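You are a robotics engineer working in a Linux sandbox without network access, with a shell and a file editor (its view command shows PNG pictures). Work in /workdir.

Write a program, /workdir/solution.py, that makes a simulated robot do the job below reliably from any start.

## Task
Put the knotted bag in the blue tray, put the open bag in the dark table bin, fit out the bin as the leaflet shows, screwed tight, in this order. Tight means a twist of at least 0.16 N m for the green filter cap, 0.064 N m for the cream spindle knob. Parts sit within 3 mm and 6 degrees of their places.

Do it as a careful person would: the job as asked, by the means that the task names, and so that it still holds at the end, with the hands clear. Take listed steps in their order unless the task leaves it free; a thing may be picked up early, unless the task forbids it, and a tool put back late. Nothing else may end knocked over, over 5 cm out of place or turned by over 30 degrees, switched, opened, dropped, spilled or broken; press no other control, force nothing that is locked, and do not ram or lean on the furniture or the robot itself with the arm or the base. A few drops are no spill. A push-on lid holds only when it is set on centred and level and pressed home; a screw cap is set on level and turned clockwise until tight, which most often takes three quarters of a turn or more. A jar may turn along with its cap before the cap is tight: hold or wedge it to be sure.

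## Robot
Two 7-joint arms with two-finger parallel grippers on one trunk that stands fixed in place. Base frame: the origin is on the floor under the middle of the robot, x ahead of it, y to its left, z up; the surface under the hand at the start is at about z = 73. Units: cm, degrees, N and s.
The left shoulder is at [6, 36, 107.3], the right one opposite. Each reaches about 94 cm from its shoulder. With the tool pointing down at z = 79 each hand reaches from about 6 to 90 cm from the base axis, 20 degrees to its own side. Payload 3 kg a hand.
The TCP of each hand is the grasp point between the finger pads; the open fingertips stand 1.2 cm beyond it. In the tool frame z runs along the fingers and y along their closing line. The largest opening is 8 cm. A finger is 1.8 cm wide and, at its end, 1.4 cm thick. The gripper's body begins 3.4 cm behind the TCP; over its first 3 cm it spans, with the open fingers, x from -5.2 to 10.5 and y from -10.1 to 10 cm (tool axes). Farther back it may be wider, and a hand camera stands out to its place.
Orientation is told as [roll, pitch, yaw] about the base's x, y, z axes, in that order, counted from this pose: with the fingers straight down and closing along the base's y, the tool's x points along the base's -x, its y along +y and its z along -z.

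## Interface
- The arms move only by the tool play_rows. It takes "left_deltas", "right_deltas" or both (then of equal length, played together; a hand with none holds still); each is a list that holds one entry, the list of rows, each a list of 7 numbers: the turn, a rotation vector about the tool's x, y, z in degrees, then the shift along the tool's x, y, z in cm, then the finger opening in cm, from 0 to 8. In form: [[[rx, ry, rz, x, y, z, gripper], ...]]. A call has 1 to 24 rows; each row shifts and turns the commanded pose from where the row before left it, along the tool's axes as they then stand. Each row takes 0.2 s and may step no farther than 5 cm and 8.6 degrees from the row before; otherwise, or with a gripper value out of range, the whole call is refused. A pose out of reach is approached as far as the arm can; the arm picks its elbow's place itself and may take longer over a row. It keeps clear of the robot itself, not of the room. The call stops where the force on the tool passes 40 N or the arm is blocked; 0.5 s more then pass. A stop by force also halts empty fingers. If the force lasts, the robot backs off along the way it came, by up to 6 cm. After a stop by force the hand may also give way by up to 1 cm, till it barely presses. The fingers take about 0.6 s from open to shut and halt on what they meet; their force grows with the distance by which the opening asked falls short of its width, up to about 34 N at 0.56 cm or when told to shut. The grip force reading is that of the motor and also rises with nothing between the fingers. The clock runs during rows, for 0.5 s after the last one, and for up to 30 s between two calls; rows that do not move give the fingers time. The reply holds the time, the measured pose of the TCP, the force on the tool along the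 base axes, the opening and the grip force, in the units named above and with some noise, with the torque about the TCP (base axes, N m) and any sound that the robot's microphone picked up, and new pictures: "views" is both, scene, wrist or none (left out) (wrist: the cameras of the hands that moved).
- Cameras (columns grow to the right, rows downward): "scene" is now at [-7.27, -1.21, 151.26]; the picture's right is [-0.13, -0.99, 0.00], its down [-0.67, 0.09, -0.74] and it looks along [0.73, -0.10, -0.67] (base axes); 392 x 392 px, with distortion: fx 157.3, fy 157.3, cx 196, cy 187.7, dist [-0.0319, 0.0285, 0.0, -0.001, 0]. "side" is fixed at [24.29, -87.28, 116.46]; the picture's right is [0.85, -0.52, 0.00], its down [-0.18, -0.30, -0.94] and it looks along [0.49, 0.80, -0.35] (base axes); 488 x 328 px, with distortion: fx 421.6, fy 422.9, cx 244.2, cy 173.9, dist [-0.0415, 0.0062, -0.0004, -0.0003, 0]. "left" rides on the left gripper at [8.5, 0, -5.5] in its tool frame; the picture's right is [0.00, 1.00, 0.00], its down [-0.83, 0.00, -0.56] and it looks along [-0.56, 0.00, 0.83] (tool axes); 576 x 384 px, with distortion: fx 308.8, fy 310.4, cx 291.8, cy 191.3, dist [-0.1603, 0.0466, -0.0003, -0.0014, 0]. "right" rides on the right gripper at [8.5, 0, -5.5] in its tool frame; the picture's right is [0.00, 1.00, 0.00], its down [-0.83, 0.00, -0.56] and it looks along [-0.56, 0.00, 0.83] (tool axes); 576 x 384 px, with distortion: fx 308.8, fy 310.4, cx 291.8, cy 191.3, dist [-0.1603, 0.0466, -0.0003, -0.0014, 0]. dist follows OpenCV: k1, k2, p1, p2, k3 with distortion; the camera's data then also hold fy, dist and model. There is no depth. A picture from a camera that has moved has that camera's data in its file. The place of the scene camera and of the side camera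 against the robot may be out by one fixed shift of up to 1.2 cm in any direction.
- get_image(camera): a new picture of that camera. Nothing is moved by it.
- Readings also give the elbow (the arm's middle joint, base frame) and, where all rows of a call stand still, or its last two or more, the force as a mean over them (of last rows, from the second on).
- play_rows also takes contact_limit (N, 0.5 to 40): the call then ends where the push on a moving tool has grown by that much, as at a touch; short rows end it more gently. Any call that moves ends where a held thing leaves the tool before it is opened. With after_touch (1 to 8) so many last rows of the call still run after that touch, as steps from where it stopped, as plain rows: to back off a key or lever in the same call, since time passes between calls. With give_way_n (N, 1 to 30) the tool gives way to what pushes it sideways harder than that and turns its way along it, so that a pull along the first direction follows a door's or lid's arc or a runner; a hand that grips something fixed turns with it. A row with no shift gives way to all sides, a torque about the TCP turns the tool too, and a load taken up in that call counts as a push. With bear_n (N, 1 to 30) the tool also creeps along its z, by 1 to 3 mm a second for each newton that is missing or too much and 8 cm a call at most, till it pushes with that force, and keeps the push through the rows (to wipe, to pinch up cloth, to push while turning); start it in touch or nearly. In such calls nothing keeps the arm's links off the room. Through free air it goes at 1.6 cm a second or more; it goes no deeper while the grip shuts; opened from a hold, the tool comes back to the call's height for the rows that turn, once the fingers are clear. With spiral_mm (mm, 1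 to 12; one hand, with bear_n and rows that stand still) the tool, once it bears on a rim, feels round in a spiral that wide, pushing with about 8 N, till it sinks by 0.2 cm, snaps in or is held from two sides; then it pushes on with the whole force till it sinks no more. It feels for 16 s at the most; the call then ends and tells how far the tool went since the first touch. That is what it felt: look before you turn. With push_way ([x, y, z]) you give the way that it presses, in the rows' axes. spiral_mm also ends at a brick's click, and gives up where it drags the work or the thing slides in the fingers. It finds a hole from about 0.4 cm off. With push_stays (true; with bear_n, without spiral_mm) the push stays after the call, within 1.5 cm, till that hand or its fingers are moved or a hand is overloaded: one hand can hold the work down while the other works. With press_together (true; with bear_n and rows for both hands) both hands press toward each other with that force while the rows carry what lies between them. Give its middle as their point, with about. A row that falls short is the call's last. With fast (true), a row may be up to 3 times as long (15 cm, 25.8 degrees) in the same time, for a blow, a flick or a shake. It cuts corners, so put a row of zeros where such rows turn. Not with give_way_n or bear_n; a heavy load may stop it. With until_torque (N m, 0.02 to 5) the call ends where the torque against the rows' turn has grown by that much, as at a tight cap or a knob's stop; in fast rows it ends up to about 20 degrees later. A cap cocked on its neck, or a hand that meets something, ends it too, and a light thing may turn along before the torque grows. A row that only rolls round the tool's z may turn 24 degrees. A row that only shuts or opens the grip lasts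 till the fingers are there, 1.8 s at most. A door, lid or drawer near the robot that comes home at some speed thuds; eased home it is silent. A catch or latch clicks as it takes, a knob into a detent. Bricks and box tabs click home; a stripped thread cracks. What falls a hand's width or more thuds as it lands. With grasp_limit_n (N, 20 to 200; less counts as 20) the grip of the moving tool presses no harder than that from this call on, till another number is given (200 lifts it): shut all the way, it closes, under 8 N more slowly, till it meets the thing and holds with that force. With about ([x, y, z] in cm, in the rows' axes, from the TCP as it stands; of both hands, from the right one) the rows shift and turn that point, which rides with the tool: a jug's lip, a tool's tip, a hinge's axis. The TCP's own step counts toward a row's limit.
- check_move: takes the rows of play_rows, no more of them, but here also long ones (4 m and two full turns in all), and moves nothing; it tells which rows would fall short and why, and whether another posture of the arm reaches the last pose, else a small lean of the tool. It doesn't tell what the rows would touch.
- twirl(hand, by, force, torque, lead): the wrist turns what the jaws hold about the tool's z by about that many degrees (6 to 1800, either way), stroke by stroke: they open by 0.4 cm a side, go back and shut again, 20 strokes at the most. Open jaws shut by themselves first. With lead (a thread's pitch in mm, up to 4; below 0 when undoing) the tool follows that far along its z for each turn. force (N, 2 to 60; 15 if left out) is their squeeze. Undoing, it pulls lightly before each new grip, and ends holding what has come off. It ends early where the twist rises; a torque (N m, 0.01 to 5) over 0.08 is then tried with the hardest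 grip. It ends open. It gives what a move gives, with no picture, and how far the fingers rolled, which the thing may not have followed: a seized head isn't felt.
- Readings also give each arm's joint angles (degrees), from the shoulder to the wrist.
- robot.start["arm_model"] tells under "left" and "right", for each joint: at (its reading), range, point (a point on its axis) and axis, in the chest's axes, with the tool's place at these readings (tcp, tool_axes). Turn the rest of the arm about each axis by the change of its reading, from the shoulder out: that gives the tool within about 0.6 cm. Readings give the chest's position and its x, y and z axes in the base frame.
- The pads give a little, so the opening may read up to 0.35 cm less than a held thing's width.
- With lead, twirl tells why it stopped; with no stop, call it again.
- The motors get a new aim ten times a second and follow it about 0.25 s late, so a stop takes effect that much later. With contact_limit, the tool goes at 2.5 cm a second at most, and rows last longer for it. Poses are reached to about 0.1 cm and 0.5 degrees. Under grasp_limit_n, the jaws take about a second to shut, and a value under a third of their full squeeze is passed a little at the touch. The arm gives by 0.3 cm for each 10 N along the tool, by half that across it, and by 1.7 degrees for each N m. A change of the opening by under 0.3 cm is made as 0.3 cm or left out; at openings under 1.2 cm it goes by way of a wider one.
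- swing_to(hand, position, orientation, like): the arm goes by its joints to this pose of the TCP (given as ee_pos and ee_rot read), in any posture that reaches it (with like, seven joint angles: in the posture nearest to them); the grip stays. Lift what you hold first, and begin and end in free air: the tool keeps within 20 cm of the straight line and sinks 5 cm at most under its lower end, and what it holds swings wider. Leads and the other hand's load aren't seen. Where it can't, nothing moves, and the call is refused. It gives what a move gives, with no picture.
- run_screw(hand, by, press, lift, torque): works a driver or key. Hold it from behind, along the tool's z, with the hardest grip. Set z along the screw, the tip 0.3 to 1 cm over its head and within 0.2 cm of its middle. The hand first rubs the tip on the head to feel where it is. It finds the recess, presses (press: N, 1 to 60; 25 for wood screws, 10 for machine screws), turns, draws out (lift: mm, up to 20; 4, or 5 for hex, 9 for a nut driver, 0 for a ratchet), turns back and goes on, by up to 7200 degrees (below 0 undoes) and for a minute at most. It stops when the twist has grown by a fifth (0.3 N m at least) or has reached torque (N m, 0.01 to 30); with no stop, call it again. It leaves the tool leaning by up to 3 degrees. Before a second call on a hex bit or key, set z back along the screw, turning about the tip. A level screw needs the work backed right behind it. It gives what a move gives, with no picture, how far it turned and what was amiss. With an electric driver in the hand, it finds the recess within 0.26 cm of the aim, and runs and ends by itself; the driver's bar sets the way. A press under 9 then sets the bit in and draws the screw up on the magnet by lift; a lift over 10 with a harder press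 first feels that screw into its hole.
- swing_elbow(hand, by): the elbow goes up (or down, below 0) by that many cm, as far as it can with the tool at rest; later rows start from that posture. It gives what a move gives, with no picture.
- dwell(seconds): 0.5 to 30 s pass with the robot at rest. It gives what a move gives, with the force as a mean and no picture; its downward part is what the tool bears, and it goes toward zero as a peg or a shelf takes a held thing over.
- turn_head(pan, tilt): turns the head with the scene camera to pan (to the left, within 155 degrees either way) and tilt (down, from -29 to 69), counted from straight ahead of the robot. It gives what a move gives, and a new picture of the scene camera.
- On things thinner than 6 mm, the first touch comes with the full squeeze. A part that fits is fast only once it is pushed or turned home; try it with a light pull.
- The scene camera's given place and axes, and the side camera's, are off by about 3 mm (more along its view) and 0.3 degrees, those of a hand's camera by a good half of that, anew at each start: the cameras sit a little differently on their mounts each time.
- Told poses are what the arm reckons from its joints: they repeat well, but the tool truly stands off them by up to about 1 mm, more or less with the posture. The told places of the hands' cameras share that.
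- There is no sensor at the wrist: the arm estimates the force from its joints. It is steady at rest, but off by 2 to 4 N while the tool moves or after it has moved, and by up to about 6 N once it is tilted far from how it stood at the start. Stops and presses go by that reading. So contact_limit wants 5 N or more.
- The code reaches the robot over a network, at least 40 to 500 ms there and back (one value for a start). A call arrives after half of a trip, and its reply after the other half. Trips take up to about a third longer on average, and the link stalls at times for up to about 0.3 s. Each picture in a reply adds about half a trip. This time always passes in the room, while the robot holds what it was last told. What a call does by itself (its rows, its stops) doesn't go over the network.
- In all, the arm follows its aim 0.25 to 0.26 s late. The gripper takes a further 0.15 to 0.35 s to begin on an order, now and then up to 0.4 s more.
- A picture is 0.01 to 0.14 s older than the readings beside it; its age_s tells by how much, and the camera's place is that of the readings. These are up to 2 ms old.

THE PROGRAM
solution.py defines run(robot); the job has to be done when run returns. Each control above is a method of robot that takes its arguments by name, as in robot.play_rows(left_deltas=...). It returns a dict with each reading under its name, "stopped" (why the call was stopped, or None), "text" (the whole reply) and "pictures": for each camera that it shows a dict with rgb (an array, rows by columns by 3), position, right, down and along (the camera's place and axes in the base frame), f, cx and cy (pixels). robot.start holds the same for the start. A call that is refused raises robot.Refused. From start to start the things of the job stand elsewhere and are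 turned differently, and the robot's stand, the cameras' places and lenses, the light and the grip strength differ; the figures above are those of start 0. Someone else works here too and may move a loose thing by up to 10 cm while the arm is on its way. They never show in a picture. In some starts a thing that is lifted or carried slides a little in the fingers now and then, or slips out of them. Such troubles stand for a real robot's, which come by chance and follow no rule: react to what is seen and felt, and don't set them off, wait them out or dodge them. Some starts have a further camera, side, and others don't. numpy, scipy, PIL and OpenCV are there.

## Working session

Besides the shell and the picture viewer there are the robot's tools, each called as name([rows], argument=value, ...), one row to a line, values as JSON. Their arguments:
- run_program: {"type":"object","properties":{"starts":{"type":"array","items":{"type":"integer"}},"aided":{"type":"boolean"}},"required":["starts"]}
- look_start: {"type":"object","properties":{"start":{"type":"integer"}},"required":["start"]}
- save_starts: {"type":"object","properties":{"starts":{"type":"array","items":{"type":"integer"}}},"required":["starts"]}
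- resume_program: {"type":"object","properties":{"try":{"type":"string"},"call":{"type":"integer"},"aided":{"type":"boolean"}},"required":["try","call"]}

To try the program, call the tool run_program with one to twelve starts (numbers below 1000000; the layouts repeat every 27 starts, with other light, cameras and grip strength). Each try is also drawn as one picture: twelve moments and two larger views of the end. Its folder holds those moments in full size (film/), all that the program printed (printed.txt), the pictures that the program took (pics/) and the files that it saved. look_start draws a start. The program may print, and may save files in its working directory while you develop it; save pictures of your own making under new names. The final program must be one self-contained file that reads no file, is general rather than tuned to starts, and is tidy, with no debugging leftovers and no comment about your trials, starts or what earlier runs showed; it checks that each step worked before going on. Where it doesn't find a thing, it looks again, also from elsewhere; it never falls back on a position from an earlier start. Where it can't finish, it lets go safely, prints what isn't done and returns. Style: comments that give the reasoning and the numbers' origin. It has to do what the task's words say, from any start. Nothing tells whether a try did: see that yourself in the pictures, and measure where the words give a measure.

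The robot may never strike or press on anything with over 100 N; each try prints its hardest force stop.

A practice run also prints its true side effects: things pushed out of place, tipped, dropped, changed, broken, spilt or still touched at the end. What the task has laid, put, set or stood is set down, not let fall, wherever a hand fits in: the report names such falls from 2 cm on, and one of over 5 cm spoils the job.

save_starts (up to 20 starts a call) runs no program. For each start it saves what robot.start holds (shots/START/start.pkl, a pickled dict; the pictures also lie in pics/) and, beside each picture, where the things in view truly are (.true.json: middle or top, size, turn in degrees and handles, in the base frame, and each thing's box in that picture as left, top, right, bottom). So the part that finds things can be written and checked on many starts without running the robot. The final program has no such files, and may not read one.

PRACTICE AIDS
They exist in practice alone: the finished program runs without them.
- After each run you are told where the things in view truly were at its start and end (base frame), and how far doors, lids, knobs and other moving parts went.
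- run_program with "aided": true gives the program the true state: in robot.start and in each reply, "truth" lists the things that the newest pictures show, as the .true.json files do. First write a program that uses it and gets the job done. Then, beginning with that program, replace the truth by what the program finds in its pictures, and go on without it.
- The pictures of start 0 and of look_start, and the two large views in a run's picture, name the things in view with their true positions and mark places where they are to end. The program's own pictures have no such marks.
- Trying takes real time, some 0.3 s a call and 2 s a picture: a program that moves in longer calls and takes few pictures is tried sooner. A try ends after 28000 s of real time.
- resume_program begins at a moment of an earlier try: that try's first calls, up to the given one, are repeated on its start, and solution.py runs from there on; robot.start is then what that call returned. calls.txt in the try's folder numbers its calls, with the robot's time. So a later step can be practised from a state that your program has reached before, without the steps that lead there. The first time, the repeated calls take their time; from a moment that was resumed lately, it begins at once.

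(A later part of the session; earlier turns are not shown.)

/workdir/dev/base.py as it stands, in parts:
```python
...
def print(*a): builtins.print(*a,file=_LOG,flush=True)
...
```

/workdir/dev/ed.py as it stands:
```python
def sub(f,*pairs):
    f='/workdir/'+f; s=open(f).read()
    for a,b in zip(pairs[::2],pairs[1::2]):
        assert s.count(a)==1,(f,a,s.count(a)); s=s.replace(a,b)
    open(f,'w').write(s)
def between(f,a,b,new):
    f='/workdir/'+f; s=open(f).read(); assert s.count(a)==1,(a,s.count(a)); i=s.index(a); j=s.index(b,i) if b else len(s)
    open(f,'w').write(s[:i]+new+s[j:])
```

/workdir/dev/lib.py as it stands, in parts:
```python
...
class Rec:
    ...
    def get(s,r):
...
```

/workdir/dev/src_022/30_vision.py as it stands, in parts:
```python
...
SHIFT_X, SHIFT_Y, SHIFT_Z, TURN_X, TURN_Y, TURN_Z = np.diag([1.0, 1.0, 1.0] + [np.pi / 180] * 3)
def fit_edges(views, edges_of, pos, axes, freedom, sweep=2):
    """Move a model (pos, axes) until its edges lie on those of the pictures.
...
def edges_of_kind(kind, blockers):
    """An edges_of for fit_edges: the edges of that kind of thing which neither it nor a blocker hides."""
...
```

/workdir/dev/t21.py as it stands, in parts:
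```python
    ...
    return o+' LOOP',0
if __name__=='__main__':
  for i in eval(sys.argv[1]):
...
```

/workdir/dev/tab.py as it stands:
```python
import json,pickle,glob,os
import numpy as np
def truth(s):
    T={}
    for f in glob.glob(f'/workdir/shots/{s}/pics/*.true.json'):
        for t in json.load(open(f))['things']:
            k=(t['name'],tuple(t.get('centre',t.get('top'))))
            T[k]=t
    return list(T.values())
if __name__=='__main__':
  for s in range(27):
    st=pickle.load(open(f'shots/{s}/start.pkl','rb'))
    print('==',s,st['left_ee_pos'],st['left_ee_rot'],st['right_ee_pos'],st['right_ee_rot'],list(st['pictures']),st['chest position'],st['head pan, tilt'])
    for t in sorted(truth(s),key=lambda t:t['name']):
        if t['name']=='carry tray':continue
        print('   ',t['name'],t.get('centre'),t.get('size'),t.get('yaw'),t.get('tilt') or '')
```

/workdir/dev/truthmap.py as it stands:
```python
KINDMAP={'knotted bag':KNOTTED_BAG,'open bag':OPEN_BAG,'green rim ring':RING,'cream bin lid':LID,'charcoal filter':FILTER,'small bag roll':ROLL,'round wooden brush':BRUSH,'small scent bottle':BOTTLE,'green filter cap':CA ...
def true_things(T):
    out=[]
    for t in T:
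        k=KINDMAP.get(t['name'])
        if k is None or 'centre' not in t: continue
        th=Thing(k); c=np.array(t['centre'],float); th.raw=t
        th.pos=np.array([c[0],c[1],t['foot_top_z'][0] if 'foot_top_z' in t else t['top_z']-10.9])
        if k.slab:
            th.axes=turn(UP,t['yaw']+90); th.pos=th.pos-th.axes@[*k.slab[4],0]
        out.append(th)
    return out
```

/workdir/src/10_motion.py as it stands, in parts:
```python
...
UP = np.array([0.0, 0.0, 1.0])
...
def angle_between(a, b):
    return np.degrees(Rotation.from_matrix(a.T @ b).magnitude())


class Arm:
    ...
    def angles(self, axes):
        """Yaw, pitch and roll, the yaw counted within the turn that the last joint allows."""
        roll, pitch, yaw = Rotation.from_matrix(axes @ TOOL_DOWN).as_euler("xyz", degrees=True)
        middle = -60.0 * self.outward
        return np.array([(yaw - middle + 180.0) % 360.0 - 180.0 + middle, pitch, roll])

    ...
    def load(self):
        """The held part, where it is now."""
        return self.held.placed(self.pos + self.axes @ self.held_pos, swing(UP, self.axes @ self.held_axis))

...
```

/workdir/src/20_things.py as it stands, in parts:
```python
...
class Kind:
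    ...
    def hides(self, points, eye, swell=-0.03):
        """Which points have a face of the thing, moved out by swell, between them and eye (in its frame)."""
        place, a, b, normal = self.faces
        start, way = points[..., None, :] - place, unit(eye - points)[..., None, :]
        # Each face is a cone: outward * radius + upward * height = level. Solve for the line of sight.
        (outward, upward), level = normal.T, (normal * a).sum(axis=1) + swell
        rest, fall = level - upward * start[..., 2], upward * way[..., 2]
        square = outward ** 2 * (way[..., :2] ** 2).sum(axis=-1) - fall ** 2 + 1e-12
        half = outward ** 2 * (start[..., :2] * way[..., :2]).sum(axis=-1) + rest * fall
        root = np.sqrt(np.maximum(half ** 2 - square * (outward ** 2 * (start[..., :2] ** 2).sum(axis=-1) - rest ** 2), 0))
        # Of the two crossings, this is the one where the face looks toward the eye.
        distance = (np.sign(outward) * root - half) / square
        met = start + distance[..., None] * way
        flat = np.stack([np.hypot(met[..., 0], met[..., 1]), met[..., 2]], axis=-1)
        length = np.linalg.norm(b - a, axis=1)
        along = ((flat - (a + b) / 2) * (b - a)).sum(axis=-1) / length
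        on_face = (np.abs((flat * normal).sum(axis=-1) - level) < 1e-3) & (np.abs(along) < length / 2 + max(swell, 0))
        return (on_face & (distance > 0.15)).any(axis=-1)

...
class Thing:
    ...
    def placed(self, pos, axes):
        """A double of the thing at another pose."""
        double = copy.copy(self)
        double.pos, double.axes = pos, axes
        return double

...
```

```bash
cd /workdir; python - <<'E'
exec(open('/workdir/dev/ed.py').read())
sub('src/20_things.py','''        return (on_face & (distance > 0.15)).any(axis=-1)''','''        between = (distance > 0.15) & (distance < np.linalg.norm(eye - points, axis=-1, keepdims=True))
        return (on_face & between).any(axis=-1)''')
E
grep -h 'SLIDE' runs/019*/log.txt runs/02[0-3]_*/log.txt | sed 's/  */ /g' | cut -c1-120 | awk '{print}' | grep -v ' 1[0-9]\.[0-9]* *\] pitch' | head -30
cd dev; cat > t23.py <<'E'
# fit_load hypotheses on recorded held views
from lib import *
from multiprocessing import Pool
def hyp(arm,view):
    load,(x,y,_)=arm.load,arm.axes.T; E=edges_of_kind(load.kind,())
    sag,tip=(np.radians(1)*np.r_[np.cross(l,load.pos-arm.pos),l] for l in(x,y))
    h1=fit_edges([view],E,load.pos-.6*UP,load.axes,[.9*SHIFT_Z,np.r_[.08*x,0,0,0],.7*tip,.5*sag],sweep=1)
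    h2=fit_edges([view],E,load.pos-.5*UP,load.axes,[SHIFT_Z,np.r_[.8*x,0,0,0],12*tip,.5*sag],sweep=3)
    return [(f,(load.placed(p,a).middle-load.middle),angle_between(a,load.axes)) for p,a,f in(h1,h2)]
def one(run):
    R=Rec(run); out=[]; prior=None
    for r in R.rec:
        if not r['held'] or 'bag' in r['held'][0] and 'roll' not in r['held'][0]: prior=None; continue
        prior=prior or r['held']; r=dict(r,held=prior); _,a,sc,p,v=R.get(r); v.in_hand=[]
        out.append((run,r['n'],p.name,hyp(a,v),a.angles(a.axes)))
    return out
if __name__=='__main__':
    O=sum(Pool(2).map(one,[d.split('/')[-1] for d in sorted(glob.glob('../runs/02[03]_*'))]),[]); pickle.dump(O,open('/tmp/hyp.pkl','wb'))
    for name in sorted({o[2] for o in O}):
        Q=[o for o in O if o[2]==name]; f1=np.array([o[3][0][0] for o in Q]); f2=np.array([o[3][1][0] for o in Q]); z=np.array([o[3][0][1][2] for o in Q])
        print(name,len(Q),'f1',np.percentile(f1,[0,10,50]),'gain',np.percentile(f2-f1,[50,90,100]),'z',np.percentile(z,[0,5,50,95,100]),'xy',np.percentile([np.hypot(*o[3][0][1][:2]) for o in Q],[50,100]))
        for o in Q:
            (a,d,_),(b,e,t)=o[3]
            if b-a>.1 or abs(d[2])>.3: print('   ',o[0],o[1],f'{a:.2f}',d,f'{b:.2f}',e,round(t))
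E
python t23.py | sed 's/  */ /g'
```

```text
[204 445s] SLIDE spindle knob [-0.12 -0.22 0.03] pitch 30.1 tilt 0 at [ 69.5 -10.7 93.7] Fz 0.5
[95 204s] SLIDE filter [0.12 0.09 0.23] pitch -15.1 tilt 0 at [73.2 3.5 92.9] Fz 1.1
[80 186s] SLIDE lid [ 0.43 -0.02 0.12] pitch -30.0 tilt 2 at [80. 6.3 96.3] Fz -1.5
[62 159s] SLIDE open bag [-0.46 0.8 0.33] pitch 0.3 tilt None at [73.9 7.6 80.5] Fz -0.2
[59 146s] SLIDE rim ring [ 0.03 0.09 -0.47] pitch 0.3 tilt 1 at [78.1 -1.6 89.3] Fz -1.4
[56 146s] SLIDE rim ring [ 0.49 -0.11 -1.08] pitch 0.7 tilt 10 at [72.8 3.1 90.1] Fz -1.3
[206 492s] SLIDE filter cap [-0.1 -0.02 0.25] pitch -0.3 tilt 0 at [73.2 -6.6 95.5] Fz 0.5
[114 253s] SLIDE filter [ 0.26 0.04 -0.07] pitch -10.3 tilt 0 at [74.4 9.3 99. ] Fz 0.7
[138 295s] SLIDE filter cap [0.18 0.23 0.08] pitch -10.2 tilt 1 at [ 73.1 8.6 100.2] Fz 0.2
[273 622s] SLIDE bag roll [ 0.34 -0.09 0.03] pitch 18.2 tilt 53 at [ 79.9 -13. 89.7] Fz -0.1
[274 627s] SLIDE bag roll [-0.01 -0.28 -0.07] pitch -32.3 tilt 2 at [ 85.2 -17.5 89.3] Fz 0.2
[375 959s] SLIDE spindle knob [0.09 0.05 0.25] pitch -25.3 tilt 1 at [69.7 -6.8 85.3] Fz 1.9
bag roll 70 f1 [0.27 0.73 0.85] gain [0. 0.07 0.27] z [-0.73 -0.02 0.01 0.07 0.28] xy [0.02 0.07]
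 020_start22 183 0.73 [-0.01 -0.04 0.04] 0.84 [-0.03 -0.1 0.09] 1
 020_start22 185 0.72 [-0.01 -0.04 0.05] 0.85 [-0.03 -0.1 0.09] 1
 023_start104 283 0.32 [0. 0.01 0.28] 0.54 [0. 0.48 0.03] 5
 023_start104 285 0.27 [0. 0.01 0.18] 0.54 [0.01 0.46 0.09] 5
 023_start107 244 0.36 [ 0. -0. -0.72] 0.33 [ 0.01 0.16 -0.76] 1
 023_start107 246 0.37 [-0. -0. -0.73] 0.37 [ 0. 0.02 -0.76] 1
brush 36 f1 [0.6 0.63 0.7 ] gain [0.01 0.05 0.11] z [-0.02 -0.02 0.02 0.06 0.06] xy [0.03 0.08]
 023_start111 626 0.64 [ 0.01 -0.08 0.05] 0.75 [ 0.01 -0.18 0.11] 0
filter 34 f1 [0.6 0.87 0.98] gain [0. 0.06 0.28] z [-0.19 -0.14 0.01 0.05 0.06] xy [0.01 0.05]
 023_start106 112 0.60 [ 0.03 0.03 -0.05] 0.87 [ 0.13 0.13 -0.14] 0
 023_start106 114 0.68 [ 0.03 0.03 -0.06] 0.90 [ 0.12 0.12 -0.13] 0
filter cap 30 f1 [0.46 0.51 0.62] gain [0.12 0.27 0.31] z [-0.11 -0.06 0.05 0.11 0.15] xy [0.02 0.04]
 020_start22 108 0.70 [ 0.02 -0.01 -0.01] 0.83 [ 0.05 -0.04 0.01] 1
 020_start22 110 0.62 [ 0.01 -0.01 -0. ] 0.79 [ 0.06 -0.04 0.02] 1
 020_start26 133 0.59 [-0.01 -0.01 0.06] 0.76 [-0.06 -0.12 0.08] 0
 020_start26 135 0.59 [-0.01 -0.02 0.07] 0.79 [-0.06 -0.14 0.08] 0
 020_start3 112 0.59 [ 0. -0.01 0.02] 0.90 [ 0.03 -0.15 0.07] 1
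 020_start3 114 0.59 [ 0. -0.02 0.04] 0.90 [ 0.03 -0.15 0.08] 1
 020_start5 144 0.62 [-0.01 -0.03 -0.01] 0.73 [-0.03 -0.14 0. ] 0
 020_start5 146 0.60 [-0. -0.02 -0.02] 0.71 [-0.03 -0.17 0.03] 1
 023_start104 204 0.49 [0. 0. 0.07] 0.60 [ 0.09 -0.07 0.13] 1
 023_start104 206 0.51 [-0.01 0.01 0.07] 0.64 [ 0.09 -0.07 0.13] 1
 023_start105 120 0.54 [-0.01 -0. 0.03] 0.83 [0.01 0.01 0.07] 1
 023_start106 132 0.70 [ 0.02 -0.02 0.07] 0.84 [ 0.03 -0.03 0.1 ] 1
 023_start107 143 0.51 [-0.01 -0.02 0.04] 0.65 [-0.04 -0.1 0.05] 1
 023_start107 145 0.46 [-0.01 -0.02 -0.02] 0.68 [-0.04 -0.11 0.05] 1
 023_start108 202 0.69 [-0.03 0.03 -0.11] 0.91 [-0.02 0.02 -0.07] 1
 023_start108 204 0.58 [-0.02 0.02 -0.08] 0.85 [-0. 0. -0.05] 1
 023_start109 151 0.77 [ 0. -0.01 0.06] 0.92 [ 0.01 -0.06 0.08] 0
 023_start110 133 0.62 [ 0. -0.03 0.05] 0.75 [ 0.03 -0.15 0.09] 1
 023_start111 139 0.54 [ 0.01 -0.04 0.04] 0.77 [ 0.03 -0.15 0.12] 1
lid 37 f1 [0.26 0.5 0.68] gain [0. 0.1 0.43] z [-0.27 -0.08 0.01 0.04 0.05] xy [0.02 0.08]
 020_start5 81 0.26 [-0. -0. -0.27] 0.65 [-0.19 0.21 -0.3 ] 2
 020_start5 83 0.27 [ 0. -0. -0.26] 0.70 [-0.19 0.21 -0.3 ] 2
 023_start105 73 0.48 [-0.01 0.03 0.02] 0.62 [-0.03 0.08 0.02] 1
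 023_start105 75 0.41 [0. 0. 0.02] 0.64 [-0.03 0.08 0.02] 1
rim ring 36 f1 [0.21 0.36 0.57] gain [0.07 0.26 0.5 ] z [-1.48 -0.42 -0.05 0.06 0.2 ] xy [0.02 0.05]
 020_start10 53 0.21 [ 0.01 0. -1.48] 0.59 [ 0.3 0.25 -0.2 ] 0
 020_start10 55 0.29 [ 0.01 0.01 -0.95] 0.60 [ 0.31 0.27 -0.22] 0
 020_start13 53 0.51 [-0. 0. -0.07] 0.66 [-0.02 -0.01 -0.03] 1
 020_start22 54 0.53 [ 0.03 0.01 -0.08] 0.71 [ 0.15 0.03 -0.12] 0
 020_start26 54 0.27 [-0. -0.02 -0.11] 0.75 [-0.04 -0.23 -0.18] 4
 020_start26 56 0.29 [-0. -0.02 -0.07] 0.78 [-0.04 -0.21 -0.18] 4
 020_start3 53 0.49 [-0. 0. -0.01] 0.68 [ 0.17 -0.1 -0.13] 1
 020_start3 55 0.50 [ 0.02 -0.01 -0.02] 0.66 [ 0.17 -0.1 -0.13] 1
 023_start101 52 0.48 [ 0.02 0.01 -0.02] 0.60 [ 0.11 0.02 -0.06] 1
 023_start101 54 0.44 [0.02 0. 0.2 ] 0.61 [ 0.11 0.03 -0.07] 1
 023_start106 50 0.61 [-0.04 -0.02 -0.22] 0.73 [-0.06 -0.03 -0.11] 1
 023_start106 52 0.62 [-0.04 -0.02 -0.25] 0.84 [-0.07 -0.03 -0.12] 1
 023_start108 75 0.60 [-0.01 -0.02 0.01] 0.77 [-0.04 -0.24 -0.08] 1
 023_start108 77 0.58 [-0. -0.01 0.02] 0.71 [-0.04 -0.23 -0.08] 0
 023_start109 51 0.50 [ 0.02 0.01 -0.03] 0.64 [ 0.1 0.01 -0.05] 1
 023_start109 53 0.45 [0.03 0. 0.16] 0.62 [ 0.08 0.01 -0.06] 1
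 023_start112 54 0.44 [ 0. 0.02 -0.07] 0.60 [-0. 0. -0.02] 1
scent bottle 32 f1 [0.63 0.75 0.9 ] gain [0.01 0.07 0.15] z [-0.08 -0.07 -0.02 0.06 0.1 ] xy [0.03 0.08]
 020_start22 595 0.63 [-0.01 0.01 -0.06] 0.78 [-0. 0.13 -0.1 ] 1
 020_start5 969 0.71 [ 0.02 0.04 -0.02] 0.83 [ 0.05 0.09 -0.05] 0
spindle knob 69 f1 [0.32 0.65 0.86] gain [0.02 0.06 0.52] z [-0.21 -0.14 -0. 0.08 0.11] xy [0.01 0.03]
 020_start10 236 0.66 [ 0.01 -0.01 -0.18] 0.78 [-0.03 0.04 0.05] 2
 020_start26 676 0.65 [-0. 0. -0.02] 0.79 [ 0.02 -0.06 0.01] 1
 023_start111 353 0.73 [ 0.01 -0.02 0.11] 0.96 [ 0.06 -0.14 0.15] 1
 023_start111 503 0.32 [-0. 0. -0.02] 0.84 [ 0. -0.01 0.05] 6
 023_start112 361 0.53 [0. 0. 0.01] 0.65 [0.16 0.84 0.06] 2
```

```bash
cd /workdir && wc -l src/*.py && cat dev/build.sh && cat src/00_head.py src/10_motion.py
```

```text
   22 src/00_head.py
  210 src/10_motion.py
  296 src/20_things.py
  229 src/30_vision.py
  174 src/40_scene.py
  207 src/50_plan.py
  465 src/60_job.py
 1603 total
#!/bin/sh
# build.sh [dev files...]
cd /workdir; cat src/*.py "$@" > solution.py; python -c "import ast;ast.parse(open('/workdir/solution.py').read())"; python dev/lint.py; wc -l solution.py
"""Change the bag of a table bin and fit the bin out as its leaflet shows.

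Order of work: knotted bag into the tray, open bag into the bin, then the leaflet's steps: rim
ring, lid, charcoal filter, filter cap (screwed), two bag rolls, two spindle knobs (screwed),
brush and scent bottle.

Every thing has a small model (outline and colours). It is found by colour in pictures of the
hand cameras and pinned down by fitting the model's edges. The same models are the obstacles
from which each grip, each carrying height and each screwing stroke is chosen.

Units are cm, degrees, N and N m; places are in the robot's base frame unless said otherwise.
"""

import collections
import copy
import functools
import itertools

import cv2
import numpy as np
from scipy.ndimage import grey_opening, maximum_filter
from scipy.spatial.transform import Rotation

# ------------------------------------------------------------------ the arms

TOOL_DOWN = np.diag([-1.0, 1.0, -1.0])      # the tool's axes at roll = pitch = yaw = 0
UP = np.array([0.0, 0.0, 1.0])
WRIST_BACK, WRIST_ASIDE = 20.7, 8.8         # wrist centre from the TCP (arm_model)
REACH = 71.1                                # shoulder to wrist centre; the straight arm gives 71.9
CAMERA_MOUNT = np.array([8.5, 0.0, -5.5])   # a hand camera's nominal place in the tool's frame
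LINK_RADIUS = 5.5
GIVE = 0.047                                # cm that the arm yields for each N of a push down
ROWS_PER_CALL = 24


class Trouble(Exception):
    """A step went wrong; it may be tried anew after a fresh look."""


def unit(v):
    return v / (np.linalg.norm(v, axis=-1, keepdims=True) + 1e-12)


def turn(axis, degrees):
    return Rotation.from_rotvec(np.asarray(axis) * degrees, degrees=True).as_matrix()


def tool_axes(yaw, pitch=0.0, roll=0.0):
    """Below zero, pitch leans the hand back to its camera's side, about the closing line."""
    angles = np.stack(np.broadcast_arrays(roll, pitch, yaw), axis=-1)
    return Rotation.from_euler("xyz", angles, degrees=True).as_matrix() @ TOOL_DOWN


def swing(a, b):
    """The shortest rotation that takes direction a to direction b."""
    normal = np.cross(a, b) + [0.0, 1e-9, 0.0]      # the small part settles the way where they are opposed
    size = np.linalg.norm(normal)
    return turn(normal / size, np.degrees(np.arctan2(size, np.dot(a, b))))


def angle_between(a, b):
    return np.degrees(Rotation.from_matrix(a.T @ b).magnitude())


class Arm:
    """One arm: its readings, and moves to poses in the base frame."""

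    def __init__(self, robot, side):
        self.robot, self.side = robot, side
        self.outward = 1.0 if side == "left" else -1.0
        start = robot.start
        self.shoulder = np.add(start["chest position"], start["arm_model"][side]["point"][0])
        self.opening = min(8.0, start[side + "_gripper_width"])
        self.held = None            # the part in the fingers,
        self.held_pos = None        # its foot and
        self.held_axis = None       # its axis, in the tool's frame
        self.held_width = 0.0       # the jaws read less than this only if it is gone
        self.mount = CAMERA_MOUNT
        self.board_hue = np.zeros(2)    # as its camera renders it
        self._read(start)

    def _read(self, reply):
        roll, pitch, yaw = reply[self.side + "_ee_rot"]
        self.axes = tool_axes(yaw, pitch, roll)
        self.pos = np.array(reply[self.side + "_ee_pos"], float)
        self.force = np.array(reply[self.side + "_ft_force"], float)
        self.torque = np.array(reply[self.side + "_wrist_torque"], float)
        self.width = reply[self.side + "_gripper_width"]
        self.stopped = reply["stopped"]
        self.picture = reply.get("pictures", {}).get(self.side)

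    def angles(self, axes):
        """Yaw, pitch and roll, the yaw counted within the turn that the last joint allows."""
        roll, pitch, yaw = Rotation.from_matrix(axes @ TOOL_DOWN).as_euler("xyz", degrees=True)
        middle = -60.0 * self.outward
        return np.array([(yaw - middle + 180.0) % 360.0 - 180.0 + middle, pitch, roll])

    def posture(self, pos, axes):
        """For one pose or many: wrist centre, the way from it up the forearm, the last joint's angle."""
        along = axes[..., 2]
        top = pos - WRIST_BACK * along
        forearm = unit(self.shoulder - top)
        for _ in range(2):
            aside = unit(forearm - along * (forearm * along).sum(axis=-1, keepdims=True))
            wrist = top + WRIST_ASIDE * aside
            span = np.linalg.norm(self.shoulder - wrist, axis=-1, keepdims=True)
            line = (self.shoulder - wrist) / span
            # Triangle of upper arm (32.7) and forearm (39.3), whose roll axis is 12 degrees steeper.
            rise = np.arccos(np.clip((span ** 2 + 39.3 ** 2 - 32.7 ** 2) / (2 * span * 39.3), -1, 1)) + 0.21
            forearm = np.cos(rise) * line + np.sin(rise) * unit(UP - line * line[..., 2:])
        x, y, _ = np.einsum("...i,...ij->j...", aside, axes)
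        joint = np.degrees(np.arctan2(self.outward * y, x))
        return wrist, forearm, (joint + 225.0) % 360.0 - 225.0

    def spare_reach(self, pos, axes):
        """How far the arm is from being stretched (cm); below 0 where it can't take the pose."""
        wrist, forearm, joint = self.posture(pos, axes)
        in_range = (-190.0 < joint) & (joint < 100.0)       # the last joint's, less 19 degrees at each end
        bent = (forearm * axes[..., 2]).sum(axis=-1) > -0.96        # a straight wrist would flip over
        return np.where(in_range & bent, REACH - np.linalg.norm(self.shoulder - wrist, axis=-1), -1.0)

    def path(self, start, goal, step):
        """Poses on the straight line from start to goal, one for each row."""
        a, b = self.angles(start[1]), self.angles(goal[1])
        count = int(max(1, np.ceil(np.linalg.norm(goal[0] - start[0]) / step), np.ceil(np.abs(b - a).sum() / 7.5)))
        return [(start[0] + (goal[0] - start[0]) * k / count, tool_axes(*(a + (b - a) * k / count)))
                for k in range(1, count + 1)]

    def drawn_in(self, pos, axes):
        """The pose, shifted toward the shoulder as far as it is out of reach."""
        inward = self.shoulder - self.posture(pos, axes)[0]
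        return pos + unit(inward * [1, 1, 0]) * max(np.linalg.norm(inward) - REACH, 0.0), axes

    def play(self, poses, **options):
        """Step through poses, counted from the measured one. True if no call was stopped."""
        pos, axes, rows = self.pos, self.axes, []
        for new_pos, new_axes in poses:
            spin = Rotation.from_matrix(axes.T @ new_axes).as_rotvec(degrees=True)
            rows.append([float(v) for v in (*spin, *((new_pos - pos) @ axes), self.opening)])
            pos, axes = new_pos, new_axes
        for first in range(0, len(rows), ROWS_PER_CALL):
            chunk = {self.side + "_deltas": [rows[first:first + ROWS_PER_CALL]]}
            try:
                self._read(self.robot.play_rows(**chunk, **options))
            except self.robot.Refused as refusal:
                raise Trouble(f"a move was refused ({refusal})") from refusal
            if self.held and (self.width < self.held_width or "left the tool" in (self.stopped or "")):
                lost, self.held = self.held, None
                raise Trouble(f"the {lost.name} left the fingers")
            if self.stopped:
                return False
        return True

    def move(self, *goals, step=3.0):
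        """Go through free air by way of the goals. The arm lags by a row, so it gets one at each corner."""
        poses = [(self.pos, self.axes)]
        for goal in goals:
            poses += self.path(poses[-1], goal, step) + [goal]
        if not self.play([self.drawn_in(*pose) for pose in poses[1:-2]] + poses[-1:]):
            raise Trouble(f"the {self.side} hand was stopped on its way ({self.stopped})")
        if np.linalg.norm(self.pos - poses[-1][0]) > 0.5:
            self.settle(*poses[-1], within=0.3)

    def settle(self, pos, axes, within=0.04):
        """Joint friction leaves about 1 mm; asking again for what is missing works that off."""
        for _ in range(5):
            there = np.linalg.norm((pos - self.pos) * [1, 1, 0.4]) < within and angle_between(self.axes, axes) < 0.5
            if there or self.force @ unit(pos - self.pos) < -9.0:       # or something is in the way
                break
            self.play(self.path((self.pos, self.axes), (pos, axes), 2.0))
        if np.linalg.norm(pos - self.pos) > 0.5:
            raise Trouble(f"the {self.side} hand does not get to its place")

    def feel(self, shift, limit=6.0, step=0.25):
        """Shift slowly until something is touched. True if it was."""
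        poses = self.path((self.pos, self.axes), (self.pos + shift, self.axes), step)
        return not self.play(poses, contact_limit=limit)

    def shift(self, shift, step=1.0):
        return self.play(self.path((self.pos, self.axes), (self.pos + shift, self.axes), step))

    def jaws(self, opening, squeeze=200):
        self.opening = float(opening)
        self.play([(self.pos, self.axes)], grasp_limit_n=squeeze)

    def close_on(self, part, widths, squeeze=200):
        self.jaws(0.0, squeeze)
        if not widths[0] < self.width < widths[1]:
            raise Trouble(f"the jaws closed to {self.width:.1f} cm on the {part.name}")
        self.held, self.held_width = part, widths[0]

    def look(self):
        self.play([(self.pos, self.axes)], views="wrist")
        return View(self.picture, self)

    def links(self, pos, axes):
        """Middles of balls of LINK_RADIUS that cover wrist and forearm. Both forearms bulge to the right."""
        wrist, forearm, _ = self.posture(pos, axes)
        bulge = 7.5 * unit(np.cross(forearm, axes[..., 2]))
        balls = [wrist + out * bulge + up * forearm for out, up in ((0, 0), (0.5, 0), (1, 0), (1, 8), (0.5, 16), (0, 24))]
        return np.stack([pos - WRIST_BACK * axes[..., 2], *balls], axis=-2)

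    @property
    def load(self):
        """The held part, where it is now."""
        return self.held.placed(self.pos + self.axes @ self.held_pos, swing(UP, self.axes @ self.held_axis))

    def pose_for(self, foot, yaw):
        """The tool's pose that has the held part upright with its foot at that point."""
        axes = tool_axes(yaw)
        axes = swing(axes @ self.held_axis, UP) @ axes
        return foot - axes @ self.held_pos, axes


@functools.lru_cache(maxsize=None)
def hand_points(opening):
    """Points on the hand's lower surface in the tool's frame: (fingers, the rest).

    The sizes are those of the robot's description and of pictures of one hand taken by the other.
    """
    fingers = [(x, side * (opening / 2 + y), z) for side in (-1, 1) for x in (-0.95, 0.0, 0.95)
               for y, z in ((0.0, 1.2), (1.4, 1.2), (1.4, -0.6), (2.0, -1.4), (2.6, -2.2))]
    body = [(x * half_x, y, z) for z, half_x, half_y in ((-3.4, 2.0, 9.8), (-4.8, 2.3, 10.3), (-7.0, 2.7, 10.4),
                                                         (-10.3, 3.2, 10.4))
            for x in (-1, 0, 1) for y in np.linspace(-half_y, half_y, 15)]
    back_box = [(x, y, z) for x in (-3.3, -5.3) for y in (-1.6, 0.0, 1.6) for z in (-4.6, -5.8, -7.0, -8.3)]
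    camera = [(x, y, z) for x, z in ((4.0, -8.6), (5.7, -7.8), (7.3, -6.4), (8.4, -5.6), (9.5, -4.9), (10.9, -7.0))
              for y in (-1.4, 0.0, 1.4)]
    flange = [(4.6 * np.cos(a), 4.6 * np.sin(a), z) for z in (-10.5, -14.0, -18.0)
              for a in np.linspace(0, 2 * np.pi, 12, endpoint=False)]
    handle = [(-d, side * d, -11.0) for d in (5.0, 7.2) for side in (-1, 1)]
    return np.array(fingers), np.array(body + back_box + camera + flange + handle)
```

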